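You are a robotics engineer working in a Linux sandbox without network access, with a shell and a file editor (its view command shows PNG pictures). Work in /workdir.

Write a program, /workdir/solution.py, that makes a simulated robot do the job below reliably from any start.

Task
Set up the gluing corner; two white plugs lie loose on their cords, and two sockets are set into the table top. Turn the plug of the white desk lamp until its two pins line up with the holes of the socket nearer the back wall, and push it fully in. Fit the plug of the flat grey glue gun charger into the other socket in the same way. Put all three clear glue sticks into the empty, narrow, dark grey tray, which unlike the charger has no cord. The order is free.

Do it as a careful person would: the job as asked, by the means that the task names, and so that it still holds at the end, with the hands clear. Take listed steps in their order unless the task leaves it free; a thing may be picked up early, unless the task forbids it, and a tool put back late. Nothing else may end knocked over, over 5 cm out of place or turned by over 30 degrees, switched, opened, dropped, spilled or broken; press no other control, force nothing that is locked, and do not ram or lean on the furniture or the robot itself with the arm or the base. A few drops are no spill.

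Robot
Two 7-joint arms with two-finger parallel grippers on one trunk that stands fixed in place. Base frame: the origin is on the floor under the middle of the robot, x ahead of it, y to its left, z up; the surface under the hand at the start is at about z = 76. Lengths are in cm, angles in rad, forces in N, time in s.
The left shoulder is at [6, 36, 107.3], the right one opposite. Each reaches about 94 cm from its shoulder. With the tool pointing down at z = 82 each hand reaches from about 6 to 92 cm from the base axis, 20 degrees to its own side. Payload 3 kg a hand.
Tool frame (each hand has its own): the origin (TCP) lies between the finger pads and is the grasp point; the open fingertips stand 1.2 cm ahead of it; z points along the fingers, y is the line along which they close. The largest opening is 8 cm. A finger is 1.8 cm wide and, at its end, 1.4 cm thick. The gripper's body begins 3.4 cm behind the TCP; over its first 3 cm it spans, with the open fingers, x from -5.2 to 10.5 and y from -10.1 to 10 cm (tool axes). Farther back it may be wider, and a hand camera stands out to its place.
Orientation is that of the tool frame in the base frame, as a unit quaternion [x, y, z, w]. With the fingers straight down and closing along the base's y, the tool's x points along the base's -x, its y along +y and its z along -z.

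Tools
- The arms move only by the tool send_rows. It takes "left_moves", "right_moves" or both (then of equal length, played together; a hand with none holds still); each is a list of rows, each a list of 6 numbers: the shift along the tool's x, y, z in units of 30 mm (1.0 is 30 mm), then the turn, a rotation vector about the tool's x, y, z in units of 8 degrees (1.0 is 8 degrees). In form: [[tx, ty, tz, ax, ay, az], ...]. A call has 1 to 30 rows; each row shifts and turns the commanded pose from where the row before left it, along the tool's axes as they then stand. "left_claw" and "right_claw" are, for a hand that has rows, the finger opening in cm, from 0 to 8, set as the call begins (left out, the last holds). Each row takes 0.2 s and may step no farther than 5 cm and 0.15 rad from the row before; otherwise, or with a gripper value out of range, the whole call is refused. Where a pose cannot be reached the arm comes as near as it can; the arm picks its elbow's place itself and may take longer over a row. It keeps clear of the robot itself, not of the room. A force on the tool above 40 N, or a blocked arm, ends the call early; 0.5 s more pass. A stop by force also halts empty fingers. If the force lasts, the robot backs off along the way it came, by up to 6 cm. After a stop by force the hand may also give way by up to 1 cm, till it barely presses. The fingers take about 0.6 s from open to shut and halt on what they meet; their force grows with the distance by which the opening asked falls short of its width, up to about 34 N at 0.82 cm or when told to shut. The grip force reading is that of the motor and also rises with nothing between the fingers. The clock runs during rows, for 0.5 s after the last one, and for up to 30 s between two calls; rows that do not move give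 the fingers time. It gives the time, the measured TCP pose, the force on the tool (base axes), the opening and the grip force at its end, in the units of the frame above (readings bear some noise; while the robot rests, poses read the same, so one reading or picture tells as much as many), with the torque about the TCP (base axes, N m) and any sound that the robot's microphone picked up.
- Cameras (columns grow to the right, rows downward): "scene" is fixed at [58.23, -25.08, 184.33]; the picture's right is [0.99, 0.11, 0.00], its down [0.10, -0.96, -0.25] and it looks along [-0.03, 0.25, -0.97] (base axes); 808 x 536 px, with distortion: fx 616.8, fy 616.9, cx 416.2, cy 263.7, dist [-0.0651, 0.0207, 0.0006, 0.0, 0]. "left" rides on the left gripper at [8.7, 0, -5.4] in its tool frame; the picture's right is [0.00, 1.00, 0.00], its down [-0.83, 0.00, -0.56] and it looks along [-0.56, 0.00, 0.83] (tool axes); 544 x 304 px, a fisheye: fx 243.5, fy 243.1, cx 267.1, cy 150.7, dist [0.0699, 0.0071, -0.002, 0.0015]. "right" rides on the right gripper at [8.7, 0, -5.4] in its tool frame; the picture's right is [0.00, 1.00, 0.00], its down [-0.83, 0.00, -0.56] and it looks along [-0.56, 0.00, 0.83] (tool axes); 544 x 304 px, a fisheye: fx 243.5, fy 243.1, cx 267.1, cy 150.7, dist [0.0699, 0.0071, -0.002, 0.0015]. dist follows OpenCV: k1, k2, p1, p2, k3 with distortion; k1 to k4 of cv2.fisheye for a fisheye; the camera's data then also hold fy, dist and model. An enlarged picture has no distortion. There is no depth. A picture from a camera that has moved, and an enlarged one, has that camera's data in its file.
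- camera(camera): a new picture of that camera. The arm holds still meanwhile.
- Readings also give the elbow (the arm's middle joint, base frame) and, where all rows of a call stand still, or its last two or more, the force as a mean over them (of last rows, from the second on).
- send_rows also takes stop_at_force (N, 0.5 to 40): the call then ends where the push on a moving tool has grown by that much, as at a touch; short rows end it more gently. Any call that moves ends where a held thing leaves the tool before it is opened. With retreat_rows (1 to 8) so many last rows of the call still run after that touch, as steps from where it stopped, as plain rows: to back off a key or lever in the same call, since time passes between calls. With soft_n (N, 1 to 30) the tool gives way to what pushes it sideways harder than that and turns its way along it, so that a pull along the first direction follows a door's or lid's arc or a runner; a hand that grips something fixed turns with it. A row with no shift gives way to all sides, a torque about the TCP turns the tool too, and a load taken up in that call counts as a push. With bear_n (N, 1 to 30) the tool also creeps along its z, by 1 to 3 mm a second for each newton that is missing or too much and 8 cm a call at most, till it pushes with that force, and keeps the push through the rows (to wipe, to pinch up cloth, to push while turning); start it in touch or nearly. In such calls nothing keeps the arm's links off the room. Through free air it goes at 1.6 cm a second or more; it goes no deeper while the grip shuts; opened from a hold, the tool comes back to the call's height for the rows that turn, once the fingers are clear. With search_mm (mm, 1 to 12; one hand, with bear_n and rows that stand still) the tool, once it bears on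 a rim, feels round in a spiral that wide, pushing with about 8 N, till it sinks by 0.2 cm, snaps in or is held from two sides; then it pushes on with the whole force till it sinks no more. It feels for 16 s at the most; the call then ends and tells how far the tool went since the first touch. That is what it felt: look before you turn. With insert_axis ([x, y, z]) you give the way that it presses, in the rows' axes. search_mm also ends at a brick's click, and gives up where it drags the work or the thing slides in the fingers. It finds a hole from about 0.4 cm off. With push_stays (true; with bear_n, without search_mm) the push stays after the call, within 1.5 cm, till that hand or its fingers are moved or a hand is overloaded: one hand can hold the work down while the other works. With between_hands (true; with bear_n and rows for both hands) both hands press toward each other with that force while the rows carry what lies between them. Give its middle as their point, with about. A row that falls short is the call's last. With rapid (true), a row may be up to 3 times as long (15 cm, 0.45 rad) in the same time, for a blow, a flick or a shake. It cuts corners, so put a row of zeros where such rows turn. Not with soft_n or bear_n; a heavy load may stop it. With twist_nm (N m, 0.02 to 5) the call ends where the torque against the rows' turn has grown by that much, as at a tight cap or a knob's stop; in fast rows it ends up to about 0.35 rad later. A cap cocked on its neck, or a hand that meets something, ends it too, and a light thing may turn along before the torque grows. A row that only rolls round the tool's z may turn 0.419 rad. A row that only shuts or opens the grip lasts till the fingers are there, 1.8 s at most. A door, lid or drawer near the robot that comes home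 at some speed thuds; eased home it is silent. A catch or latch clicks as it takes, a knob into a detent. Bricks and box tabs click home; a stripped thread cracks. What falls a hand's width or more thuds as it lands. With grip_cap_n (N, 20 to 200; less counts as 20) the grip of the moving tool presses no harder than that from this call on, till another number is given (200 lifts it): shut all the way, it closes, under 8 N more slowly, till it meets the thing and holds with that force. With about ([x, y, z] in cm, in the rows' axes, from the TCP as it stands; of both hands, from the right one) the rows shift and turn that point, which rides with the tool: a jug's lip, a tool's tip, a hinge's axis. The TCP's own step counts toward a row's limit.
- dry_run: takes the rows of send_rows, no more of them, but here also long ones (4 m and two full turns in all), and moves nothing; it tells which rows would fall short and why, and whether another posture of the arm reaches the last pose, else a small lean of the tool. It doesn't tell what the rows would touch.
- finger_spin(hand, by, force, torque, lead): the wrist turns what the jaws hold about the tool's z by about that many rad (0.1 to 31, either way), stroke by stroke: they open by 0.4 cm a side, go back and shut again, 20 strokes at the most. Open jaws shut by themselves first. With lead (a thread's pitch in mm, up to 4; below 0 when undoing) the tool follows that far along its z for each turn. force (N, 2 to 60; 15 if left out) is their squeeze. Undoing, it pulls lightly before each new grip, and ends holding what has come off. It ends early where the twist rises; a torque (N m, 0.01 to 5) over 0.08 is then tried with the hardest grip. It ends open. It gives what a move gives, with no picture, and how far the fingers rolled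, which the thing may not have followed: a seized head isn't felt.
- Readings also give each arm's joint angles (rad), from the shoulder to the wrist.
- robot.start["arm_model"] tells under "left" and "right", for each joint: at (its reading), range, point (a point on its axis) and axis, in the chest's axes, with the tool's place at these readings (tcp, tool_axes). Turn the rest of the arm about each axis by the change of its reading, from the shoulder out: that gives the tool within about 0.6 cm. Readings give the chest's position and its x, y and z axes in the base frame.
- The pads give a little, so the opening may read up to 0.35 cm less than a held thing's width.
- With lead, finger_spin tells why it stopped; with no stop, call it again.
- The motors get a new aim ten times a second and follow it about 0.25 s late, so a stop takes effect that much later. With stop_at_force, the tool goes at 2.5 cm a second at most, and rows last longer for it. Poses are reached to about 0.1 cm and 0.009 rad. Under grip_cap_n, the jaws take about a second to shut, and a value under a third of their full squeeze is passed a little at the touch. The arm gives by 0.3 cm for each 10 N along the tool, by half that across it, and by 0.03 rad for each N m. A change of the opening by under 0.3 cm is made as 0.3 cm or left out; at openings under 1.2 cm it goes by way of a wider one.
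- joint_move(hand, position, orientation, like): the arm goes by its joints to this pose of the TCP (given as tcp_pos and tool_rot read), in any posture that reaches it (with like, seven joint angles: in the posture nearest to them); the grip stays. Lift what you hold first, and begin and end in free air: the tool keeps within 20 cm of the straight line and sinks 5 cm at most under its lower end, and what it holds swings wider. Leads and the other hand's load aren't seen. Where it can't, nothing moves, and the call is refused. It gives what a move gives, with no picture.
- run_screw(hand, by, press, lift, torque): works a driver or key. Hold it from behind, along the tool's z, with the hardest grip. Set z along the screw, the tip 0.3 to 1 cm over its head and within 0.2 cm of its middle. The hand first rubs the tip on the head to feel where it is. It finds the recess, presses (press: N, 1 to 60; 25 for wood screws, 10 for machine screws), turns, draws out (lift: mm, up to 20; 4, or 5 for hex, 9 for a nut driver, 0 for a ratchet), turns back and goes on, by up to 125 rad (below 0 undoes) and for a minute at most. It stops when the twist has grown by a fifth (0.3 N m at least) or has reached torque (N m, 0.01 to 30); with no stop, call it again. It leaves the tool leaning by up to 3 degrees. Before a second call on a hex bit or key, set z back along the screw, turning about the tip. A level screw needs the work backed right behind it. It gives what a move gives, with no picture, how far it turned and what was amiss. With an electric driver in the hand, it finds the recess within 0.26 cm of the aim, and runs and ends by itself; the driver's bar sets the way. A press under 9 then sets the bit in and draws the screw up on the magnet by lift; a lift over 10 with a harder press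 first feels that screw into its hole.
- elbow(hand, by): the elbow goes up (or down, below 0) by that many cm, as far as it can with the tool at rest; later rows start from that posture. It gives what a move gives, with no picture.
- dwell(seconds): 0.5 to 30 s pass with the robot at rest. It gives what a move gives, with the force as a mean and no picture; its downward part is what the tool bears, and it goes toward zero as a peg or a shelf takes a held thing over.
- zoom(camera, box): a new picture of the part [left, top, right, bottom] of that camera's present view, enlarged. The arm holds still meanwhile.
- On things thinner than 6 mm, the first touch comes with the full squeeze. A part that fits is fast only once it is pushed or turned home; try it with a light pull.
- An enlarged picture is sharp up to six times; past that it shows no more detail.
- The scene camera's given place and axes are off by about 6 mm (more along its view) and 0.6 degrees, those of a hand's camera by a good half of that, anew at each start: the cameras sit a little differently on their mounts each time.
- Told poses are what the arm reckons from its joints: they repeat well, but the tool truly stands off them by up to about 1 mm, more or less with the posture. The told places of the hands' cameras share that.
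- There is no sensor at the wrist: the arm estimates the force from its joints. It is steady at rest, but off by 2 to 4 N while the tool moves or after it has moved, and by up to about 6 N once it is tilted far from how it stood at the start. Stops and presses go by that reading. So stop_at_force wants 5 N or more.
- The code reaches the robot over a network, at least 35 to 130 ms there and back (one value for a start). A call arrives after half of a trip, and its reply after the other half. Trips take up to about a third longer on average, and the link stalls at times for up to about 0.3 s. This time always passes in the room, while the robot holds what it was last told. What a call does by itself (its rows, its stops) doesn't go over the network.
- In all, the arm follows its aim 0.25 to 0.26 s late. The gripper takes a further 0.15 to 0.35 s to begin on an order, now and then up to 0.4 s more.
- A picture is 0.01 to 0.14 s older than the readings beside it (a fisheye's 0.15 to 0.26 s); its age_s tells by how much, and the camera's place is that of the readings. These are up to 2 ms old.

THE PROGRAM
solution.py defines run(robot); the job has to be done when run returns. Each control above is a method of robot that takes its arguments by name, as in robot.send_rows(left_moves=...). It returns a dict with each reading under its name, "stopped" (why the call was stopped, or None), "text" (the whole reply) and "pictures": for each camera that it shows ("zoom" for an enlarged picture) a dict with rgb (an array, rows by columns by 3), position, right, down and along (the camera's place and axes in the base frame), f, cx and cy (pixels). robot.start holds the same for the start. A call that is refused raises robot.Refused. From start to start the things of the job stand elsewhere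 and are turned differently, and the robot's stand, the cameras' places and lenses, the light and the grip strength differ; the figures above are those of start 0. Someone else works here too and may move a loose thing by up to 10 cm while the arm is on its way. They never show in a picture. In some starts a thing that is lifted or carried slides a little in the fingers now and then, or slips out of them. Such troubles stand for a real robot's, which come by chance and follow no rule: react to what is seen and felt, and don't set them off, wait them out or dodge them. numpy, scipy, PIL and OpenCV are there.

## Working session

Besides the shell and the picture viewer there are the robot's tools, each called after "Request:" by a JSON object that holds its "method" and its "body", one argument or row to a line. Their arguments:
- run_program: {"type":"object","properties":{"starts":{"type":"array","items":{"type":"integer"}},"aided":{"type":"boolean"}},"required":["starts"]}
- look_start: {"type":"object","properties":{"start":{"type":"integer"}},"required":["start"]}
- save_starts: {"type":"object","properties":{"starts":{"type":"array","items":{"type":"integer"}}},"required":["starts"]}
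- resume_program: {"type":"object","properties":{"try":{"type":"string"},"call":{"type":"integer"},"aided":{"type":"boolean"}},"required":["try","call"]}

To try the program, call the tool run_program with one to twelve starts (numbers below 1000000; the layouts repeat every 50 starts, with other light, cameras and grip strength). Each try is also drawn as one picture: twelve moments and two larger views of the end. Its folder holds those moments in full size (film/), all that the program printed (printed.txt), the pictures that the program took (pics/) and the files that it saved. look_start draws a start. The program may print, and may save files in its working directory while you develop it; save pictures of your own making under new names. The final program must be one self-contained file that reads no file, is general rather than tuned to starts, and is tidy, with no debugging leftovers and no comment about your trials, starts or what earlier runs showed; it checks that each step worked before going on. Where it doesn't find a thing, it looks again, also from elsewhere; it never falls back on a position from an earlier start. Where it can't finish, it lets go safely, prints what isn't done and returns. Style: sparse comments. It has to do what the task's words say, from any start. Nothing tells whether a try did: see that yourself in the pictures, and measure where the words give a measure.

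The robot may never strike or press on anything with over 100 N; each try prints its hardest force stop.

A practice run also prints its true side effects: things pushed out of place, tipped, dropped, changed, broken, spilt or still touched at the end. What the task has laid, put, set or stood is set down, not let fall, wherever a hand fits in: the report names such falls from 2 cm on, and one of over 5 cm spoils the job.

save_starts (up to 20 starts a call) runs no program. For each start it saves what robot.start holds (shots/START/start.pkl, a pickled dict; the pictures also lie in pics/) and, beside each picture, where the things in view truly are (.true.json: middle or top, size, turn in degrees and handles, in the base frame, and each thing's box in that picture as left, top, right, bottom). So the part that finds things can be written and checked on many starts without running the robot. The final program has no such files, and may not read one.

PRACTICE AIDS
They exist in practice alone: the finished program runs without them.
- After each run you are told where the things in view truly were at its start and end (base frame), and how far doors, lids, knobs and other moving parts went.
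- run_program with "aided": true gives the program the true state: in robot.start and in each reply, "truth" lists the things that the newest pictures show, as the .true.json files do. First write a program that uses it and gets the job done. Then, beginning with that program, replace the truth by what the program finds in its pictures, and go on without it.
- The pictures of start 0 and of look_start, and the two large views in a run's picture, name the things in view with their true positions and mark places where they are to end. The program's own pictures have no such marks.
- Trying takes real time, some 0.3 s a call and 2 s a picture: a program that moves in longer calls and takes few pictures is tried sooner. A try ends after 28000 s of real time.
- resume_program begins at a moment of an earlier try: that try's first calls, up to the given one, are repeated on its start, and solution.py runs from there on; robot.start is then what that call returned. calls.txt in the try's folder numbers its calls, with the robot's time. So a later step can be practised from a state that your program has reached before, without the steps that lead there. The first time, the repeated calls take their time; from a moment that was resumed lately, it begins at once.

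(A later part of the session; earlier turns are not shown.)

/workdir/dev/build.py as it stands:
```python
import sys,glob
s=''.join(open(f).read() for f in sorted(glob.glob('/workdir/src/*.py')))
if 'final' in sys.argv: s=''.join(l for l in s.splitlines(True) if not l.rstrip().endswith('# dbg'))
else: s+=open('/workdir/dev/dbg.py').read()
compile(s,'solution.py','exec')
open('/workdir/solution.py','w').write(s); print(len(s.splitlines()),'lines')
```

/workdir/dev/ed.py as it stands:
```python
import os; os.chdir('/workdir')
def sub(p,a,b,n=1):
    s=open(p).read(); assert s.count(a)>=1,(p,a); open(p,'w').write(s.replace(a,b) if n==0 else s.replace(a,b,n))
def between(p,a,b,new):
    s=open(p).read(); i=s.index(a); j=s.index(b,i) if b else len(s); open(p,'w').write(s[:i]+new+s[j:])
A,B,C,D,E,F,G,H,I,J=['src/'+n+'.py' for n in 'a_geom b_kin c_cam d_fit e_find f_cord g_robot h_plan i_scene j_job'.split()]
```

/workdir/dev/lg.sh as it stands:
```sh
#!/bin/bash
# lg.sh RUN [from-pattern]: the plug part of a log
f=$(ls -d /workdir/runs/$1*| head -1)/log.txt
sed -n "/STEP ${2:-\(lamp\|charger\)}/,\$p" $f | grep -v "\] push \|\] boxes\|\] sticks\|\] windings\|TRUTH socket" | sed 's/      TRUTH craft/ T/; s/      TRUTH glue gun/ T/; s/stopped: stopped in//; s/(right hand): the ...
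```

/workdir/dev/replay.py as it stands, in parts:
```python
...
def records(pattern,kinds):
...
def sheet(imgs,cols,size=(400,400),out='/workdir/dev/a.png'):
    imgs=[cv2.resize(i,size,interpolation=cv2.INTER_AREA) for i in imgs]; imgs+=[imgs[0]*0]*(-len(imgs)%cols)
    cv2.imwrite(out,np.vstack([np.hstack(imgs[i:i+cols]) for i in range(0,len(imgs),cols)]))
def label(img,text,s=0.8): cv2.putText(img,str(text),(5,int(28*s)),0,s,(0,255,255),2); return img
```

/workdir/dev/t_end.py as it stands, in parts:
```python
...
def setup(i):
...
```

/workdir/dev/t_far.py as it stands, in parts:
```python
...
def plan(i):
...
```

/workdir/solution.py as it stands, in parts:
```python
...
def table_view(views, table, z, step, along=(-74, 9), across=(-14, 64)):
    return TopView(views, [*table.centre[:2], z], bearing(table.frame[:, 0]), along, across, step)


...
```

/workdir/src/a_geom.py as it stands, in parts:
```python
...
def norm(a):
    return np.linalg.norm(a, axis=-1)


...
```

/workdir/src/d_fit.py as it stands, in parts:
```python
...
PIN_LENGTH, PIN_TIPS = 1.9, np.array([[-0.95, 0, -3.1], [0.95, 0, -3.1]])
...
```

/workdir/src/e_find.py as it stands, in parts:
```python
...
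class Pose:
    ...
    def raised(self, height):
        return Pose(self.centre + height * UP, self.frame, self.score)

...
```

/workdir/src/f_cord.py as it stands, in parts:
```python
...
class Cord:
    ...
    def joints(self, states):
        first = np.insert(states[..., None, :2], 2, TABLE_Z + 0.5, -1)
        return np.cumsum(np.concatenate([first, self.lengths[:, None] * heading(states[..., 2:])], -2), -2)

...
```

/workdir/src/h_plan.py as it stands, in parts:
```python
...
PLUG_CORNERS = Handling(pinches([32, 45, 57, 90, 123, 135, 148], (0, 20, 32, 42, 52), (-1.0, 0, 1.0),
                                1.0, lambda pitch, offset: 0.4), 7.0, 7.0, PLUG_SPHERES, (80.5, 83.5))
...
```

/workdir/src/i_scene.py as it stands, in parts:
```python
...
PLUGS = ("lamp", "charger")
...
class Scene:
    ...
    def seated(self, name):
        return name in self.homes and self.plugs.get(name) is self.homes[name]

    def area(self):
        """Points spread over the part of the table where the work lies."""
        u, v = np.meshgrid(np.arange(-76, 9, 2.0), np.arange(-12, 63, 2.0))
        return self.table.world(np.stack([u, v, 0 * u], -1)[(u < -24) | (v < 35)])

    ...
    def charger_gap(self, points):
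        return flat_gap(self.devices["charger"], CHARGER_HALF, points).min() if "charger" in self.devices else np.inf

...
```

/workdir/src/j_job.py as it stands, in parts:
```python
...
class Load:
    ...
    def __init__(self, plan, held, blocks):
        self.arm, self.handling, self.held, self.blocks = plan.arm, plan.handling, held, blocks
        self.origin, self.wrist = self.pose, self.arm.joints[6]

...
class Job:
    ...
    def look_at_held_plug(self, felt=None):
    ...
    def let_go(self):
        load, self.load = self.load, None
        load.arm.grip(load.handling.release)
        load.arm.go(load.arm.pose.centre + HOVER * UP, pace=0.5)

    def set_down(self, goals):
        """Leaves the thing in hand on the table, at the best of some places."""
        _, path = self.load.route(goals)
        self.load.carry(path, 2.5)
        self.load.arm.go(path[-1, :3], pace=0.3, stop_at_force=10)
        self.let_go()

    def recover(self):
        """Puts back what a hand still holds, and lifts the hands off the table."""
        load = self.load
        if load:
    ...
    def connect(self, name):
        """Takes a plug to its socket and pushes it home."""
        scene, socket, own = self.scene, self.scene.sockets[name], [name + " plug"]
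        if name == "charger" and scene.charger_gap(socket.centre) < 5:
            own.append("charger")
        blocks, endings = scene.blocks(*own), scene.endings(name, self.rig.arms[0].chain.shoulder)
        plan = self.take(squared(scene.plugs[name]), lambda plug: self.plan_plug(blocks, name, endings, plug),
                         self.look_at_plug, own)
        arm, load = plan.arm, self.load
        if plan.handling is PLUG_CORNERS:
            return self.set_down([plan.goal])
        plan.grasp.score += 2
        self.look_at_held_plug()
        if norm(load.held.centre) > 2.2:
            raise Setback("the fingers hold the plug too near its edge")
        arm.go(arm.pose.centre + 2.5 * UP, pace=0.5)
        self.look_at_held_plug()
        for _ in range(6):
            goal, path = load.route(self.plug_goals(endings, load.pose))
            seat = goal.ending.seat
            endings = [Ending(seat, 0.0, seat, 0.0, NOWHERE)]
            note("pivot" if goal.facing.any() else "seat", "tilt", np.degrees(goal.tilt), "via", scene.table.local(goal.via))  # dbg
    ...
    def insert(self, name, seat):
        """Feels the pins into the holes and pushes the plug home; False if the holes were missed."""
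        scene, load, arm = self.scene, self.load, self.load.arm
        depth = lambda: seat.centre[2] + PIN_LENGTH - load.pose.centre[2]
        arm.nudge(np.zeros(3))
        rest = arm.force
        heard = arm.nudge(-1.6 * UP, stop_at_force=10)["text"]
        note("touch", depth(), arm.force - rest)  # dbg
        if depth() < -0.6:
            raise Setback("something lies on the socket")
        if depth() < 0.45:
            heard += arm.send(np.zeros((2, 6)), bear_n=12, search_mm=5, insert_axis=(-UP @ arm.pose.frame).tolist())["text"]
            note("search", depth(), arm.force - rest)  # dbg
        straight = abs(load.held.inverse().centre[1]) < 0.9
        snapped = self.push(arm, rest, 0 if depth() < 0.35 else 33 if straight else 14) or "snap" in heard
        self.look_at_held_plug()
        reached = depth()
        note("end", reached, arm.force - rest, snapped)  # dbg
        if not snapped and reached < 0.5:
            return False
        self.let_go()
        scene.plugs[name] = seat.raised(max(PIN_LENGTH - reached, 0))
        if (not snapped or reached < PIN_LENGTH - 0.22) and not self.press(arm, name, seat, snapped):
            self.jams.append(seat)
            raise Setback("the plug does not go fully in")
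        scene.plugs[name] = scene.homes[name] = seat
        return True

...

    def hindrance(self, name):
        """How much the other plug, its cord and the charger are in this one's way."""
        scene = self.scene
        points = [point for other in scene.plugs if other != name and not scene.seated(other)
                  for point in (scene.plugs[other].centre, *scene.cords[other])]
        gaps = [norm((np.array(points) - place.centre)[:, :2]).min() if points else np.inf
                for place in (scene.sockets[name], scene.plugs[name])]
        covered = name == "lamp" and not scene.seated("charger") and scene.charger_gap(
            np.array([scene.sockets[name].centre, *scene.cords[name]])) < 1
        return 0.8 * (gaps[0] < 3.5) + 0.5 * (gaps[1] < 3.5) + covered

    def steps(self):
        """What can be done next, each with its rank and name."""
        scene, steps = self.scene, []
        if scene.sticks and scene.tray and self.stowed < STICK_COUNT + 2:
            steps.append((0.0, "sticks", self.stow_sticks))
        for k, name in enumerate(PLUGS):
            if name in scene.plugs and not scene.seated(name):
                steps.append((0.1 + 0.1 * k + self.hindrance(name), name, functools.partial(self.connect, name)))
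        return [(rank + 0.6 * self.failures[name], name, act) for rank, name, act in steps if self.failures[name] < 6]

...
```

```bash
cd /workdir && python3 - <<'E'
import sys; sys.path.insert(0,'dev')
from ed import *
sub(J,"""        arm, load = plan.arm, self.load
        if plan.handling is PLUG_CORNERS:
            return self.set_down([plan.goal])
        plan.grasp.score += 2
        self.look_at_held_plug()
""","""        load = self.load
        try:
            if plan.handling is PLUG_CORNERS:
                self.set_down([plan.goal])
            else:
                plan.grasp.score += 2
                self.plug_in(name, endings)
        finally:
            scene.moved(name, load.pose if self.load else load.left_at)

    def plug_in(self, name, endings):
        arm, load, socket = self.load.arm, self.load, self.scene.sockets[name]
        self.look_at_held_plug()
""")
sub(J,"""        load, self.load = self.load, None
        load.arm.grip""","""        load, self.load = self.load, None
        load.left_at = load.pose
        load.arm.grip""")
sub(J,"self.origin, self.wrist = self.pose, self.arm.joints[6]","self.origin, self.left_at, self.wrist = self.pose, None, self.arm.joints[6]")
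sub(J,"""        scene.plugs[name] = seat.raised(max(PIN_LENGTH - reached, 0))
""","")
sub(J,"scene.plugs[name] = scene.homes[name] = seat","scene.homes[name] = seat")
sub(I,"""    def area(self):""","""    def moved(self, name, plug):
        \"\"\"Notes where a hand left a plug; the light charger follows its cord and has to be found anew.\"\"\"
        self.plugs[name] = self.homes.get(name, plug)
        if name == "charger":
            self.devices.pop(name, None)

    def area(self):""")
between(J,"    def hindrance(self, name):","    def steps(self):","""    def hindrance(self, name):
        \"\"\"How much the other plug, its cord and the charger are in this one's way.\"\"\"
        scene, plug, socket = self.scene, self.scene.plugs[name], self.scene.sockets[name]
        points = [point for other in scene.plugs if other != name and not scene.seated(other)
                  for point in (scene.plugs[other].centre, *scene.cords[other])]
        if not points:
            return 0.0
        gaps = cKDTree(np.array(points)[:, :2]).query(np.array([socket.centre, plug.centre, *scene.cords[name]])[:, :2])[0]
        covered = name == "lamp" and scene.charger_gap(np.array([socket.centre, *scene.cords[name]])) < 1
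        tangled = (gaps[1:].min() < 1) * norm(plug.centre - socket.centre)
        return 0.8 * (gaps[0] < 3.5) + 0.3 * (gaps[1] < 3.5) + covered + 0.04 * tangled

""")
E
python3 dev/build.py; cd dev; python3 - <<'E'
from t_end import *
for i in range(50):
    J,S,V=setup(i); h=[J.hindrance(n) for n in PLUGS]
    if max(h)>0: print(i,np.round(h,2),'lamp' if h[0]<h[1]+0.1 else 'charger',end=' ; ')
E
```

```text
2400 lines
2 [0.8 0. ] charger ; 5 [1. 0.] charger ; 6 [1.3 0. ] charger ; 15 [0.  0.3] lamp ; 18 [1.15 0.79] charger ; 20 [1.65 0.31] charger ; 38 [1.25 0.59] charger ; 39 [1. 0.] charger ; 43 [1.18 0.71] charger ; 
```

Request:
{"method": "run_program", "body": {
  "starts": [443],
  "aided": true
}}

```text
start 443: the program crashed; ended at 180 s after 95 calls; force stops 0; side effects: task lamp plug is still touched; picture: runs/022_start443/film.png
truly, at the start (base frame, cm): glue gun charger plug middle [83.9, -17.1, 78.1], turned 15.0 degrees; socket middle [76.0, -23.4, 75.8], turned -96.0 degrees; craft lamp plug middle [79.7, -10.5, 78.1], turned -1.0 degrees; socket middle [95.4, -25.6, 75.8], turned -96.0 degrees; hot glue stick middle [36.6, 29.9, 76.3], turned 62.0 degrees; glue stick tray top [45.1, -3.0, 76.2], turned 14.0 degrees; hot glue stick middle [48.6, -24.3, 76.3], turned 84.0 degrees; hot glue stick middle [33.5, 4.4, 76.3], turned -103.0 degrees; silicone glue mat middle [64.6, 20.7, 76.1], turned -94.0 degrees; lamp arm middle [92.0, 21.7, 117.2], turned to -60.0 degrees (shut -60.0, open 60.0); glue gun charger middle [83.2, -3.0, 77.0], turned -85.0 degrees; lamp key middle [90.4, 0.1, 78.0], slid to -0.0 (shut 0.0, open 0.2); glue stick tray middle [45.1, -3.0, 76.9], turned 14.0 degrees; plain butterfly candle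 holder middle [94.0, 19.8, 81.4], turned -104.0 degrees; polishing cloth middle [69.6, -59.1, 88.3], its own corners [[58.3, -44.6, 88.3], [55.1, -69.4, 88.3], [80.1, -72.9, 88.3], [83.3, -48.2, 88.4]], 100% lying open; craft lamp middle [95.2, -0.4, 95.9], turned -96.0 degrees
truly, at the end (base frame, cm): glue gun charger plug middle [83.8, -16.5, 78.1], turned 11.0 degrees; socket middle [76.0, -23.4, 75.8], turned -96.0 degrees; craft lamp plug middle [81.2, -13.0, 79.9], turned -5.0 degrees; socket middle [95.4, -25.6, 75.8], turned -96.0 degrees; hot glue stick middle [44.6, -1.0, 76.5], turned 15.0 degrees; glue stick tray top [45.1, -3.0, 76.2], turned 14.0 degrees; hot glue stick middle [45.5, -1.8, 76.6], turned 16.0 degrees; hot glue stick middle [44.8, -3.4, 76.5], turned -167.0 degrees; glue gun charger cord middle [85.7, -15.6, 79.9]; craft lamp cord middle [87.6, -14.4, 80.9]; glue gun charger middle [83.2, -2.5, 77.0], turned -88.0 degrees; lamp key middle [90.3, 0.1, 78.0], slid to -0.0 (shut 0.0, open 0.2); craft lamp middle [95.0, -0.6, 95.9], turned -98.0 degrees; cordless glue gun middle [46.4, 44.1, 82.4], turned -96.0 degrees; plain butterfly candle holder middle [94.0, 19.8, 81.4], turned -104.0 degrees; silicone glue mat middle [64.6, 20.7, 76.1], turned -94.0 degrees
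truly, parts that move: lamp arm turns from -60 (shut) to 60 (open) degrees: -60 at the start, -60 to -60 on the way, -60 at the end; lamp key slides from 0 (shut) to 2 (open) mm: -0 at the start, -0 to -0 on the way, -0 at the end; spray paint button slides from 0 (shut) to 2 (open) mm: -0 at the start, -0 to -0 on the way, -0 at the end; glue gun trigger slides from 0 (shut) to 8 (open) mm: -0 at the start, -0 to -0 on the way, -0 at the end
Setback (charger): the plug is not squarely in the fingers
Traceback (most recent call last):
  File "solution.py", line 2345, in run
    job.work()
    ~~~~~~~~^^
  File "solution.py", line 2330, in work
    act()
    ~~~^^
  File "solution.py", line 2083, in connect
    self.plug_in(name, endings)
    ~~~~~~~~~~~~^^^^^^^^^^^^^^^
  File "solution.py", line 2098, in plug_in
    note("pivot" if goal.facing.any() else "seat", "tilt", np.degrees(goal.tilt), "via", scene.table.local(goal.via))  # dbg
                                                                                         ^^^^^
NameError: name 'scene' is not defined. Did you mean: 'self.scene'?
```

```bash
cd /workdir && sed -i 's/"via", scene.table.local(goal.via))  # dbg/"via", self.scene.table.local(goal.via))  # dbg/' src/j_job.py && python3 dev/build.py && (python3 -m pyflakes solution.py 2>&1 | head -5); dev/lg.sh 022_start443 | head -30; cd dev; cat > pv.py <<'E'
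# pv.py RUN kinds [first last] [cols]: the hand camera's pictures
from replay import *
a,b=(int(sys.argv[3]),int(sys.argv[4])) if len(sys.argv)>4 else (0,9999)
imgs=[]
for r in records(sys.argv[1],sys.argv[2].split(',')):
    if a<=r.n<=b:
        if r.kind=='survey':
            top=table_view(r.views,r.scene.table,77.5,0.08,(-34,10),(-14,30)); im=top.rgb[::-1]
        else: im=r.view.rgb
        imgs.append(label(np.clip(im*(150/np.median(im)),0,255).astype(np.uint8)[...,::-1].copy(),'%d %s %d'%(r.start,r.kind,r.n)))
cols=int(sys.argv[5]) if len(sys.argv)>5 else min(4,len(imgs)); W=min(1560//cols,540); sheet(imgs,cols,(W,W))
E
python3 pv.py 022_start443 survey,plug,held 60 200
```

```text
2400 lines
python3.13: No module named pyflakes
[65 103s] STEP charger
[65 103s] endings 5.61 ((69 5.61 5.61 [-15.92 3.64]) (-291 27.38 27.38 [-15.92 3.64]) (-111 26.39 26.39 [-15.92 3.64]) (249 8.47 8.47 [-15.92 3.64]))
[65 103s] plan right 4.05 grasp [0.00 0.00 0.70] 25.00 skew 11.00 goal [-19.50 -0.00 1.20] turn 69.17
[65 103s] travel right [84.15 -16.94 86.85] 0.57
[67 125s] plug seen [-0.14 -0.04 0.04] 0.38 6.75
[67 125s]  T charger plug err [0.12 0.27 0.15] z 78.10 yaw err -1.00 tilt 6.75 true 0
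[67 125s] plan right 3.32 grasp [0.00 0.00 0.70] -10.00 skew -11.00 goal [-19.50 -0.00 1.20] turn 69.90
[67 125s] travel right [84.01 -17.01 86.89] 0.11
[69 129s] plug seen [-0.01 -0.11 -0.06] 0.47 1.69
[69 129s]  T charger plug err [0.08 0.02 0.08] z 78.10 yaw err 0.05 tilt 1.69 true 0
[69 129s] plan right 3.29 grasp [0.00 0.00 0.70] 18.00 skew 11.00 goal [-19.50 -0.00 1.20] turn 68.84
[69 129s] travel right [83.98 -17.03 86.83] 0.10
[73 141s] SETBACK the plug is not squarely in the fingers
[84 150s] lamps (((-3.20 25.20 -0.90) 179 0.84) ((-27.80 -18.60 11.10) -71 0.43))
[85 150s] plugs (((-16.00 12.00) 0.87 0.30 -1.90 19.50 18.00) ((-13.00 8.00) 0.83 -4.90 1.50 19.00 18.00) ((-5.00 31.00) 0.57 -22.00 -22.00 20.50 6.00
[85 150s]  T lamp plug err [0.08 0.29 0.04] z 77.80 yaw err -0.24 tilt 40.62 true 43
[85 150s]  T charger plug err [0.17 0.34 0.08] z 78.10 yaw err -0.69 tilt 11.81 true 4
[87 150s] STEP lamp
[87 150s] endings 0.68 ((97 0.68 0.68 [-7.83 6.00]) (-263 31.19 31.19 [-7.83 6.00]) (-83 27.25 27.25 [-7.83 6.00]) (277 11.52 11.52 [-7.83 6.00]))
[87 150s] plan right 20.06 grasp [-0.00 -1.10 0.42] 51.00 skew 11.00 goal [0.00 0.00 1.20] turn 277.14
[87 150s] travel right [81.28 -12.43 86.59] 0.55
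[89 172s] plug seen [-0.04 -0.22 0.29] 0.46 27.09
[89 172s]  T lamp plug err [0.25 0.20 0.20] z 77.80 yaw err 6.94 tilt 27.09 true 43
[89 172s] plan right 17.39 grasp [-0.00 -0.60 0.55] 45.00 skew 0.00 goal [-0.26 0.00 1.19] turn 269.95
[93 178s] held [-0.40 0.04 1.23] was [-0.06 -0.01 0.82] [-1.58 0.00 0.61] 0.46
[93 178s]  T lamp plug err [0.01 0.19 -0.09] z 77.60 yaw err -2.12 tilt 27.07 true 44
[95 180s] held [-0.59 -0.05 1.34] was [-0.40 0.04 1.23] [1.28 -4.54 -0.15] 0.50
[95 180s]  T lamp plug err [-0.01 0.06 -0.22] z 79.90 yaw err -1.54 tilt 31.53 true 44
[95 180s] carry cost 12.70 1.12 turn 270.43
```

View /workdir/dev/a.png

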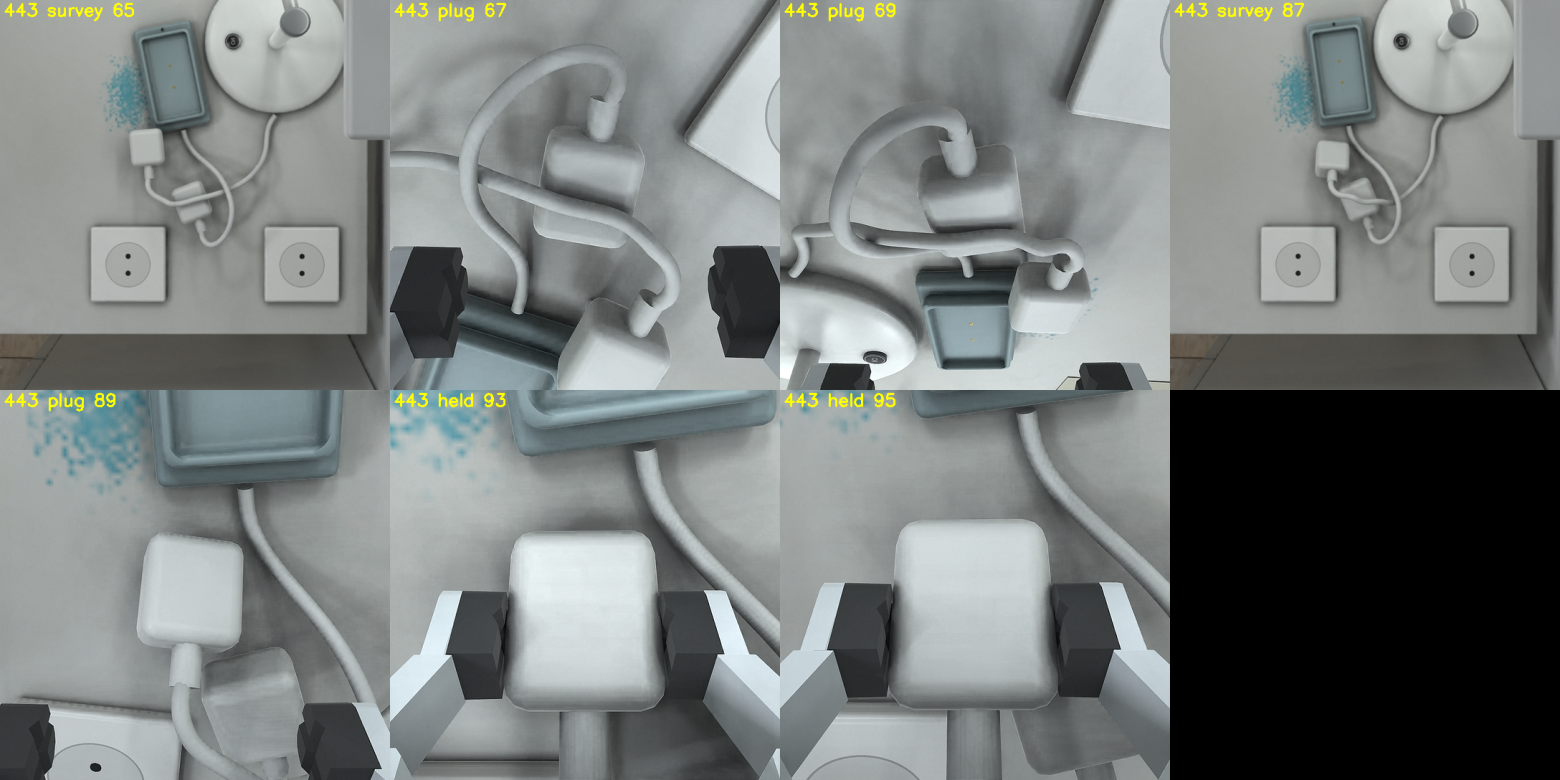

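Request:
{"method": "run_program", "body": {
  "starts": [301,302,303,304,305,306,307,309,327,332,348,320],
  "aided": true
}}

```text
start 301: the program ran to its end; ended at 271 s after 153 calls; force stops 0; side effects: none; picture: runs/023_start301/film.png
truly, at the start (base frame, cm): glue gun charger plug middle [60.4, -2.7, 78.1], turned -10.0 degrees; socket middle [79.6, -22.7, 75.8], turned -131.0 degrees; craft lamp plug middle [95.3, -23.3, 78.1], turned -178.0 degrees; socket middle [94.3, -35.6, 75.8], turned -131.0 degrees; hot glue stick middle [81.7, 26.7, 76.3], turned 104.0 degrees; glue stick tray top [68.2, 33.5, 76.2], turned -127.0 degrees; hot glue stick middle [55.3, -4.5, 76.3], turned 150.0 degrees; hot glue stick middle [58.1, 24.1, 76.3], turned -74.0 degrees; glue stick tray middle [68.2, 33.5, 76.9], turned -127.0 degrees; polishing cloth middle [54.0, -48.4, 88.3], its own corners [[53.0, -30.1, 88.3], [36.2, -48.5, 88.3], [54.7, -65.7, 88.3], [71.5, -47.2, 88.4]], 100% lying open; glue gun charger cord middle [66.7, -7.5, 77.1]; silver spray paint middle [78.0, -51.9, 95.8], turned -131.0 degrees; spray paint button middle [78.0, -51.9, 104.4], slid to -0.0 (shut 0.0, open 0.2); glue gun charger middle [81.7, -6.6, 77.0], turned 171.0 degrees; spray bottle middle [68.0, -61.7, 101.5], turned -131.0 degrees; spray bottle trigger middle [70.4, -59.0, 110.5], turned to -0.0 degrees (shut 0.0, open 20.0)
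truly, at the end (base frame, cm): glue gun charger plug middle [79.6, -22.7, 77.2], turned 49.0 degrees; socket middle [79.6, -22.7, 75.8], turned -131.0 degrees; craft lamp plug middle [95.3, -23.3, 78.1], turned -178.0 degrees; socket middle [94.3, -35.6, 75.8], turned -131.0 degrees; hot glue stick middle [66.5, 34.4, 76.6], turned 55.0 degrees; glue stick tray top [68.1, 33.6, 76.2], turned -126.0 degrees; hot glue stick middle [67.3, 33.9, 76.6], turned -127.0 degrees; hot glue stick middle [68.1, 33.3, 76.6], turned -127.0 degrees; polishing cloth middle [54.0, -48.4, 88.3], its own corners [[53.0, -30.1, 88.3], [36.2, -48.5, 88.3], [54.7, -65.7, 88.3], [71.5, -47.2, 88.4]], 100% lying open; spray bottle middle [68.0, -61.7, 101.5], turned -131.0 degrees; spray bottle trigger middle [70.4, -59.0, 110.5], turned to -0.0 degrees (shut 0.0, open 20.0); thread spool middle [56.0, -75.8, 98.6], turned 29.0 degrees; second left findings cabinet drawer middle [58.1, -77.6, 105.5], slid to 0.0 (shut 0.0, open 12.5); top craft chest drawer middle [43.0, -63.8, 74.9], slid to 0.0 (shut 0.0, open 34.3); thread spool middle [56.0, -75.8, 91.3], turned -131.0 degrees; third left findings cabinet drawer middle [58.1, -77.6, 98.2], slid to 0.0 (shut 0.0, open 12.5)
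truly, parts that move: spray paint button slides from 0 (shut) to 2 (open) mm: -0 at the start, -0 to -0 on the way, -0 at the end; spray bottle trigger turns from 0 (shut) to 20 (open) degrees: -0 at the start, -0 to -0 on the way, -0 at the end; top craft chest drawer slides from 0 (shut) to 343 (open) mm: 0 at the start, 0 to 0 on the way, 0 at the end; third left findings cabinet drawer slides from 0 (shut) to 125 (open) mm: 0 at the start, 0 to 0 on the way, 0 at the end; bottom left findings cabinet drawer slides from 0 (shut) to 125 (open) mm: 0 at the start, 0 to 0 on the way, 0 at the end; lamp key slides from 0 (shut) to 2 (open) mm: -0 at the start, -0 to -0 on the way, -0 at the end; second left findings cabinet drawer slides from 0 (shut) to 125 (open) mm: 0 at the start, 0 to 0 on the way, 0 at the end
Setback (lamp): no grasp was found
Setback (lamp): no grasp was found
Setback (lamp): no grasp was found
Setback (lamp): no grasp was found
Setback (lamp): no grasp was found
Setback (lamp): no grasp was found
Not done: the lamp's plug is not in its socket

start 302: the program ran to its end; ended at 337 s after 201 calls; force stops 0; side effects: none; picture: runs/023_start302/film.png
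truly, at the start (base frame, cm): glue gun charger plug middle [79.3, -26.6, 78.1], turned 95.0 degrees; socket middle [71.6, -22.1, 75.8], turned -97.0 degrees; craft lamp plug middle [92.2, -16.7, 78.1], turned -158.0 degrees; socket middle [90.9, -24.3, 75.8], turned -97.0 degrees; hot glue stick middle [29.6, 26.9, 76.3], turned 158.0 degrees; glue stick tray top [38.2, 4.5, 76.2], turned 117.0 degrees; hot glue stick middle [29.0, -8.4, 76.3], turned -57.0 degrees; hot glue stick middle [25.9, 5.3, 76.3], turned 130.0 degrees; silicone glue mat middle [60.3, 22.1, 76.1], turned -94.0 degrees; glue stick tray middle [38.2, 4.5, 76.9], turned 117.0 degrees; polishing cloth middle [65.0, -57.7, 88.3], its own corners [[53.8, -43.2, 88.3], [50.5, -67.9, 88.3], [75.5, -71.6, 88.3], [78.8, -46.9, 88.4]], 100% lying open; glue gun switch middle [42.7, 49.4, 89.1], slid to 0.0 (shut 0.0, open 0.7); cordless glue gun middle [42.3, 45.6, 82.4], turned -97.0 degrees; lamp arm middle [87.8, 23.0, 117.2], turned to -60.0 degrees (shut -60.0, open 60.0); silver spray paint middle [86.8, -47.0, 95.8], turned -97.0 degrees; spray paint button middle [86.8, -47.0, 104.4], slid to -0.0 (shut 0.0, open 0.2)
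truly, at the end (base frame, cm): glue gun charger plug middle [71.6, -22.1, 77.2], turned 83.0 degrees; socket middle [71.6, -22.1, 75.8], turned -97.0 degrees; craft lamp plug middle [90.0, -17.2, 78.1], turned -103.0 degrees; socket middle [90.9, -24.3, 75.8], turned -97.0 degrees; hot glue stick middle [35.2, 3.2, 76.6], turned 116.0 degrees; glue stick tray top [37.3, 4.1, 76.2], turned 116.0 degrees; hot glue stick middle [37.1, 4.3, 76.5], turned -63.0 degrees; hot glue stick middle [38.4, 4.0, 76.6], turned 118.0 degrees; glue gun switch middle [42.7, 49.4, 89.1], slid to 0.0 (shut 0.0, open 0.7); cordless glue gun middle [42.3, 45.6, 82.4], turned -97.0 degrees; polishing cloth middle [65.0, -57.7, 88.3], its own corners [[53.8, -43.2, 88.3], [50.5, -67.9, 88.3], [75.5, -71.6, 88.3], [78.8, -46.9, 88.4]], 100% lying open; jewelled butterfly candle holder middle [65.6, 56.5, 77.8], turned 147.0 degrees; large rhinestone sheet middle [65.4, 66.3, 76.0], turned -79.0 degrees; silicone glue mat middle [60.3, 22.1, 76.1], turned -94.0 degrees
truly, parts that move: glue gun switch slides from 0 (shut) to 7 (open) mm: 0 at the start, 0 to 0 on the way, 0 at the end; lamp arm turns from -60 (shut) to 60 (open) degrees: -60 at the start, -60 to -60 on the way, -60 at the end; spray paint button slides from 0 (shut) to 2 (open) mm: -0 at the start, -0 to -0 on the way, -0 at the end; lamp key slides from 0 (shut) to 2 (open) mm: -0 at the start, -0 to -0 on the way, -0 at the end; glue gun trigger slides from 0 (shut) to 8 (open) mm: -0 at the start, -0 to -0 on the way, -0 at the end
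Setback (lamp): no grasp was found
Setback (lamp): no grasp was found
Setback (lamp): no grasp was found
Setback (lamp): no grasp was found
Setback (lamp): no grasp was found
Setback (lamp): no grasp was found
Not done: the lamp's plug is not in its socket

start 303: the program ran to its end; ended at 247 s after 145 calls; force stops 0; side effects: none; picture: runs/023_start303/film.png
truly, at the start (base frame, cm): glue gun charger plug middle [66.4, -6.9, 78.1], turned 128.0 degrees; socket middle [68.7, -32.6, 75.8], turned -137.0 degrees; craft lamp plug middle [78.1, -16.7, 78.1], turned 52.0 degrees; socket middle [82.1, -46.8, 75.8], turned -137.0 degrees; hot glue stick middle [72.2, 40.5, 76.3], turned 71.0 degrees; glue stick tray top [59.8, 6.8, 76.2], turned -80.0 degrees; hot glue stick middle [39.4, -5.5, 76.3], turned 43.0 degrees; hot glue stick middle [64.2, 19.5, 76.3], turned 16.0 degrees; glue stick tray middle [59.8, 6.8, 76.9], turned -80.0 degrees; polishing cloth middle [40.8, -55.7, 88.3], its own corners [[41.5, -37.4, 88.3], [23.1, -54.2, 88.3], [39.9, -73.1, 88.3], [58.3, -56.3, 88.4]], 100% lying open; glue gun charger middle [72.6, -24.9, 77.6], turned 100.0 degrees; glue gun charger cord middle [71.1, -9.9, 76.9]; silicone glue mat middle [88.5, 8.5, 76.1], turned -134.0 degrees; spray paint button middle [64.3, -61.5, 104.4], slid to -0.0 (shut 0.0, open 0.2); glue gun trigger middle [91.1, 39.3, 83.6], slid to -0.0 (shut 0.0, open 0.8); silver spray paint middle [64.3, -61.5, 95.8], turned -137.0 degrees
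truly, at the end (base frame, cm): glue gun charger plug middle [68.7, -32.6, 77.2], turned -137.0 degrees; socket middle [68.7, -32.6, 75.8], turned -137.0 degrees; craft lamp plug middle [82.1, -46.8, 77.2], turned 43.0 degrees; socket middle [82.1, -46.8, 75.8], turned -137.0 degrees; hot glue stick middle [59.6, 4.9, 77.4], turned 100.0 degrees; glue stick tray top [60.1, 6.8, 76.2], turned -80.0 degrees; hot glue stick middle [62.1, 7.6, 76.6], turned 101.0 degrees; hot glue stick middle [60.7, 7.1, 76.6], turned -79.0 degrees; polishing cloth middle [40.8, -55.7, 88.3], its own corners [[41.5, -37.4, 88.3], [23.1, -54.2, 88.3], [39.9, -73.1, 88.3], [58.3, -56.3, 88.4]], 100% lying open; spray bottle trigger middle [56.1, -67.8, 110.5], turned to -0.0 degrees (shut 0.0, open 20.0); spray bottle middle [53.4, -70.4, 101.5], turned -137.0 degrees; spray paint button middle [64.3, -61.5, 104.4], slid to -0.0 (shut 0.0, open 0.2); silver spray paint middle [64.3, -61.5, 95.8], turned -137.0 degrees; acrylic ice crystal middle [40.0, -83.2, 104.5], turned -173.0 degrees; thread spool middle [40.2, -83.2, 98.6], turned 23.0 degrees; second left findings cabinet drawer middle [42.1, -85.3, 105.5], slid to 0.0 (shut 0.0, open 12.5)
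truly, parts that move: spray paint button slides from 0 (shut) to 2 (open) mm: -0 at the start, -0 to -0 on the way, -0 at the end; glue gun trigger slides from 0 (shut) to 8 (open) mm: -0 at the start, -0 to -0 on the way, -0 at the end; spray bottle trigger turns from 0 (shut) to 20 (open) degrees: -0 at the start, -0 to -0 on the way, -0 at the end; top craft chest drawer slides from 0 (shut) to 343 (open) mm: 0 at the start, 0 to 0 on the way, 0 at the end; lamp key slides from 0 (shut) to 2 (open) mm: -0 at the start, -0 to -0 on the way, -0 at the end; second left findings cabinet drawer slides from 0 (shut) to 125 (open) mm: 0 at the start, 0 to 0 on the way, 0 at the end

start 304: the program ran to its end; ended at 261 s after 169 calls; force stops 0; side effects: none; picture: runs/023_start304/film.png
truly, at the start (base frame, cm): glue gun charger plug middle [81.9, -12.8, 78.1], turned -110.0 degrees; socket middle [76.1, -26.1, 75.8], turned -89.0 degrees; craft lamp plug middle [87.2, -23.1, 78.1], turned 35.0 degrees; socket middle [95.6, -26.0, 75.8], turned -89.0 degrees; hot glue stick middle [37.3, -2.8, 76.3], turned -83.0 degrees; glue stick tray top [32.1, 11.8, 76.2], turned 172.0 degrees; hot glue stick middle [42.6, -19.2, 76.3], turned 109.0 degrees; hot glue stick middle [30.3, -4.3, 76.3], turned -104.0 degrees; silicone glue mat middle [59.3, 16.3, 76.1], turned -87.0 degrees; polishing cloth middle [74.1, -62.3, 88.3], its own corners [[61.1, -49.4, 88.3], [61.0, -74.3, 88.3], [86.2, -74.8, 88.3], [86.4, -49.8, 88.4]], 100% lying open; glue gun switch middle [38.4, 41.1, 89.1], slid to 0.0 (shut 0.0, open 0.7); glue stick tray middle [32.1, 11.8, 76.9], turned 172.0 degrees; glue gun charger middle [57.5, -12.4, 77.0], turned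 -16.0 degrees; lamp arm middle [86.4, 20.6, 117.2], turned to -60.0 degrees (shut -60.0, open 60.0); cordless glue gun middle [38.4, 37.3, 82.4], turned -89.0 degrees; glue gun charger cord middle [71.5, -11.4, 77.0]
truly, at the end (base frame, cm): glue gun charger plug middle [76.0, -26.1, 77.2], turned -89.0 degrees; socket middle [76.1, -26.1, 75.8], turned -89.0 degrees; craft lamp plug middle [95.6, -25.9, 77.2], turned 91.0 degrees; socket middle [95.6, -26.0, 75.8], turned -89.0 degrees; hot glue stick middle [32.1, 12.0, 76.5], turned -8.0 degrees; glue stick tray top [32.1, 11.9, 76.2], turned 172.0 degrees; hot glue stick middle [31.8, 11.0, 76.6], turned 172.0 degrees; hot glue stick middle [32.1, 12.7, 76.6], turned 172.0 degrees; glue gun switch middle [38.4, 41.1, 89.1], slid to 0.0 (shut 0.0, open 0.7); cordless glue gun middle [38.4, 37.3, 82.4], turned -89.0 degrees; jewelled butterfly candle holder middle [60.2, 51.0, 77.8], turned 155.0 degrees; large rhinestone sheet middle [58.7, 60.7, 76.0], turned -72.0 degrees; tweezers middle [54.9, 68.6, 76.5], turned 8.0 degrees; tweezers leg middle [54.2, 69.0, 76.4], turned to -0.0 degrees (shut 0.0, open 4.0); wax gem picker middle [56.1, 72.2, 76.3], turned -3.0 degrees; seven-stone rhinestone strip middle [51.0, 79.8, 76.1], turned -85.0 degrees
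truly, parts that move: glue gun switch slides from 0 (shut) to 7 (open) mm: 0 at the start, 0 to 0 on the way, 0 at the end; lamp arm turns from -60 (shut) to 60 (open) degrees: -60 at the start, -60 to -60 on the way, -60 at the end; lamp key slides from 0 (shut) to 2 (open) mm: -0 at the start, -0 to -0 on the way, -0 at the end; tweezers leg turns from 0 (shut) to 4 (open) degrees: -0 at the start, -0 to -0 on the way, -0 at the end

start 305: the program ran to its end; ended at 769 s after 467 calls; force stops 0; side effects: none; picture: runs/023_start305/film.png
truly, at the start (base frame, cm): glue gun charger plug middle [67.6, 2.5, 78.1], turned 169.0 degrees; socket middle [74.8, -16.9, 75.8], turned -87.0 degrees; craft lamp plug middle [85.9, -12.4, 78.0], turned -101.0 degrees; socket middle [94.2, -15.9, 75.8], turned -87.0 degrees; hot glue stick middle [42.0, 3.2, 76.3], turned 132.0 degrees; glue stick tray top [29.6, 19.0, 76.2], turned 108.0 degrees; hot glue stick middle [27.6, -10.4, 76.3], turned -132.0 degrees; hot glue stick middle [41.2, 20.8, 76.3], turned -51.0 degrees; silicone glue mat middle [56.1, 24.7, 76.1], turned -84.0 degrees; polishing cloth middle [74.4, -53.2, 88.3], its own corners [[60.9, -40.8, 88.3], [61.9, -65.7, 88.3], [87.1, -65.0, 88.3], [86.1, -40.1, 88.4]], 100% lying open; glue stick tray middle [29.6, 19.0, 76.9], turned 108.0 degrees; glue gun switch middle [34.1, 48.5, 89.1], slid to 0.0 (shut 0.0, open 0.7); lamp arm middle [83.0, 30.3, 117.2], turned to -60.0 degrees (shut -60.0, open 60.0); spray paint button middle [94.0, -38.9, 104.4], slid to -0.0 (shut 0.0, open 0.2); cordless glue gun middle [34.3, 44.8, 82.4], turned -87.0 degrees; silver spray paint middle [94.0, -38.9, 95.8], turned -87.0 degrees
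truly, at the end (base frame, cm): glue gun charger plug middle [74.8, -16.9, 77.2], turned -87.0 degrees; socket middle [74.8, -16.9, 75.8], turned -87.0 degrees; craft lamp plug middle [94.3, -15.8, 77.9], turned 93.0 degrees; socket middle [94.2, -15.9, 75.8], turned -87.0 degrees; hot glue stick middle [28.3, 18.5, 76.6], turned 108.0 degrees; glue stick tray top [29.5, 19.0, 76.2], turned 108.0 degrees; hot glue stick middle [30.1, 19.6, 76.6], turned -71.0 degrees; hot glue stick middle [27.5, 17.9, 76.5], turned -72.0 degrees; glue gun switch middle [34.1, 48.5, 89.1], slid to 0.0 (shut 0.0, open 0.7); cordless glue gun middle [34.3, 44.8, 82.4], turned -87.0 degrees; jewelled butterfly candle holder middle [55.5, 59.4, 77.8], turned 157.0 degrees; four-stone rhinestone strip middle [50.9, 64.9, 76.1], turned 109.0 degrees; four-stone rhinestone strip middle [51.4, 65.2, 76.1], turned 107.0 degrees; four-stone rhinestone strip middle [50.2, 66.9, 76.1], turned 109.0 degrees; four-stone rhinestone strip middle [50.7, 67.2, 76.1], turned 111.0 degrees; four-stone rhinestone strip middle [51.3, 67.4, 76.1], turned 108.0 degrees
truly, parts that move: glue gun switch slides from 0 (shut) to 7 (open) mm: 0 at the start, 0 to 0 on the way, 0 at the end; lamp arm turns from -60 (shut) to 60 (open) degrees: -60 at the start, -60 to -60 on the way, -60 at the end; spray paint button slides from 0 (shut) to 2 (open) mm: -0 at the start, -0 to -0 on the way, -0 at the end; lamp key slides from 0 (shut) to 2 (open) mm: -0 at the start, -0 to -0 on the way, -0 at the end; glue gun trigger slides from 0 (shut) to 8 (open) mm: -0 at the start, -0 to -0 on the way, -0 at the end
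Setback (lamp): the plug does not go fully in
Setback (lamp): the plug does not go fully in
Setback (lamp): the plug does not go fully in
Setback (lamp): the plug does not go fully in
Setback (lamp): the plug does not go fully in
Setback (lamp): the plug does not go fully in
Not done: the lamp's plug is not in its socket

start 306: the program ran to its end; ended at 356 s after 194 calls; force stops 0; side effects: none; picture: runs/023_start306/film.png
truly, at the start (base frame, cm): glue gun charger plug middle [79.1, -17.3, 78.1], turned 24.0 degrees; socket middle [75.4, -27.5, 75.8], turned -130.0 degrees; craft lamp plug middle [86.2, -32.1, 77.8], turned 141.0 degrees; socket middle [90.3, -40.0, 75.8], turned -130.0 degrees; hot glue stick middle [65.7, 36.4, 76.3], turned -117.0 degrees; glue stick tray top [61.9, 8.4, 76.2], turned -120.0 degrees; hot glue stick middle [65.8, -3.7, 76.3], turned -127.0 degrees; hot glue stick middle [52.7, 19.0, 76.3], turned 93.0 degrees; polishing cloth middle [50.3, -53.6, 88.3], its own corners [[48.9, -35.4, 88.3], [32.5, -54.2, 88.3], [51.4, -71.0, 88.3], [67.8, -52.1, 88.4]], 100% lying open; glue stick tray middle [61.9, 8.4, 76.9], turned -120.0 degrees; glue gun charger cord middle [85.1, -25.6, 78.4]; spray paint button middle [74.3, -56.6, 104.4], slid to -0.0 (shut 0.0, open 0.2); silver spray paint middle [74.3, -56.6, 95.8], turned -130.0 degrees; craft lamp cord middle [90.9, -29.8, 77.2]
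truly, at the end (base frame, cm): glue gun charger plug middle [75.4, -27.4, 77.2], turned 50.0 degrees; socket middle [75.4, -27.5, 75.8], turned -130.0 degrees; craft lamp plug middle [87.6, -32.2, 78.6], turned 170.0 degrees; socket middle [90.3, -40.0, 75.8], turned -130.0 degrees; hot glue stick middle [61.7, 9.0, 76.5], turned -120.0 degrees; glue stick tray top [62.2, 8.3, 76.2], turned -120.0 degrees; hot glue stick middle [62.1, 8.0, 76.5], turned -120.0 degrees; hot glue stick middle [61.9, 8.4, 77.1], turned 60.0 degrees; polishing cloth middle [50.3, -53.6, 88.3], its own corners [[48.9, -35.4, 88.3], [32.5, -54.2, 88.3], [51.4, -71.0, 88.3], [67.8, -52.1, 88.4]], 100% lying open; spray bottle trigger middle [66.9, -63.9, 110.5], turned to -0.0 degrees (shut 0.0, open 20.0); spray bottle middle [64.5, -66.7, 101.5], turned -130.0 degrees; glue stick tray middle [62.2, 8.3, 76.9], turned -120.0 degrees; spray paint button middle [74.3, -56.6, 104.4], slid to -0.0 (shut 0.0, open 0.2); thread spool middle [52.9, -81.0, 98.6], turned 30.0 degrees; silver spray paint middle [74.3, -56.6, 95.8], turned -130.0 degrees; top craft chest drawer middle [39.7, -69.3, 74.9], slid to 0.0 (shut 0.0, open 34.3)
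truly, parts that move: spray paint button slides from 0 (shut) to 2 (open) mm: -0 at the start, -0 to -0 on the way, -0 at the end; spray bottle trigger turns from 0 (shut) to 20 (open) degrees: -0 at the start, -0 to -0 on the way, -0 at the end; top craft chest drawer slides from 0 (shut) to 343 (open) mm: 0 at the start, 0 to 0 on the way, 0 at the end; third left findings cabinet drawer slides from 0 (shut) to 125 (open) mm: 0 at the start, 0 to 0 on the way, 0 at the end; bottom left findings cabinet drawer slides from 0 (shut) to 125 (open) mm: 0 at the start, 0 to 0 on the way, 0 at the end; lamp key slides from 0 (shut) to 2 (open) mm: -0 at the start, -0 to -0 on the way, -0 at the end; glue gun trigger slides from 0 (shut) to 8 (open) mm: -0 at the start, -0 to -0 on the way, -0 at the end
Setback (charger): the thing slipped or was held back
Setback (lamp): there is no clear way for the arm
Setback (lamp): there is no clear way for the arm
Setback (lamp): there is no clear way for the arm
Setback (lamp): the plug is not where it was
Setback (lamp): the thing cannot be carried there in this grasp
Setback (lamp): the plug is not where it was
Not done: the lamp's plug is not in its socket

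start 307: the program ran to its end; ended at 316 s after 183 calls; force stops 0; side effects: none; picture: runs/023_start307/film.png
truly, at the start (base frame, cm): glue gun charger plug middle [89.1, -8.9, 78.1], turned 3.0 degrees; socket middle [75.8, -25.6, 75.8], turned -128.0 degrees; craft lamp plug middle [85.0, -32.3, 78.1], turned 161.0 degrees; socket middle [91.2, -37.7, 75.8], turned -128.0 degrees; hot glue stick middle [68.8, 32.7, 76.3], turned 148.0 degrees; glue stick tray top [65.0, 11.1, 76.2], turned 34.0 degrees; hot glue stick middle [52.6, 15.1, 76.3], turned -68.0 degrees; hot glue stick middle [61.0, 28.4, 76.3], turned -51.0 degrees; glue stick tray middle [65.0, 11.1, 76.9], turned 34.0 degrees; spray paint button middle [75.8, -54.8, 104.4], slid to -0.0 (shut 0.0, open 0.2); silver spray paint middle [75.8, -54.8, 95.8], turned -128.0 degrees; polishing cloth middle [51.6, -52.6, 88.3], its own corners [[49.7, -34.4, 88.3], [33.9, -53.7, 88.3], [53.3, -69.9, 88.3], [69.1, -50.5, 88.4]], 100% lying open; glue gun charger cord middle [89.0, -19.0, 77.4]; silicone glue mat middle [89.3, 18.0, 76.1], turned -126.0 degrees; craft lamp cord middle [91.9, -27.3, 77.2]; glue gun charger middle [95.5, -30.8, 77.8], turned 109.0 degrees
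truly, at the end (base frame, cm): glue gun charger plug middle [75.8, -25.6, 77.2], turned 52.0 degrees; socket middle [75.8, -25.6, 75.8], turned -128.0 degrees; craft lamp plug middle [91.2, -37.7, 77.2], turned -128.0 degrees; socket middle [91.2, -37.7, 75.8], turned -128.0 degrees; hot glue stick middle [64.6, 11.5, 76.5], turned -145.0 degrees; glue stick tray top [64.9, 11.1, 76.2], turned 34.0 degrees; hot glue stick middle [66.4, 9.5, 76.5], turned -147.0 degrees; hot glue stick middle [64.1, 12.3, 76.6], turned 33.0 degrees; polishing cloth middle [51.6, -52.6, 88.3], its own corners [[49.7, -34.4, 88.3], [33.9, -53.7, 88.3], [53.3, -69.9, 88.3], [69.1, -50.5, 88.4]], 100% lying open; spray bottle middle [66.3, -65.2, 101.5], turned -128.0 degrees; silver spray paint middle [75.8, -54.8, 95.8], turned -128.0 degrees
truly, parts that move: spray paint button slides from 0 (shut) to 2 (open) mm: -0 at the start, -0 to -0 on the way, -0 at the end; lamp key slides from 0 (shut) to 2 (open) mm: -0 at the start, -0 to -0 on the way, -0 at the end; top craft chest drawer slides from 0 (shut) to 343 (open) mm: 0 at the start, 0 to 0 on the way, 0 at the end; glue gun trigger slides from 0 (shut) to 8 (open) mm: -0 at the start, -0 to -0 on the way, -0 at the end; glue gun switch slides from 0 (shut) to 7 (open) mm: 0 at the start, 0 to 0 on the way, 0 at the end

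start 309: the program ran to its end; ended at 378 s after 190 calls; force stops 0; side effects: none; picture: runs/023_start309/film.png
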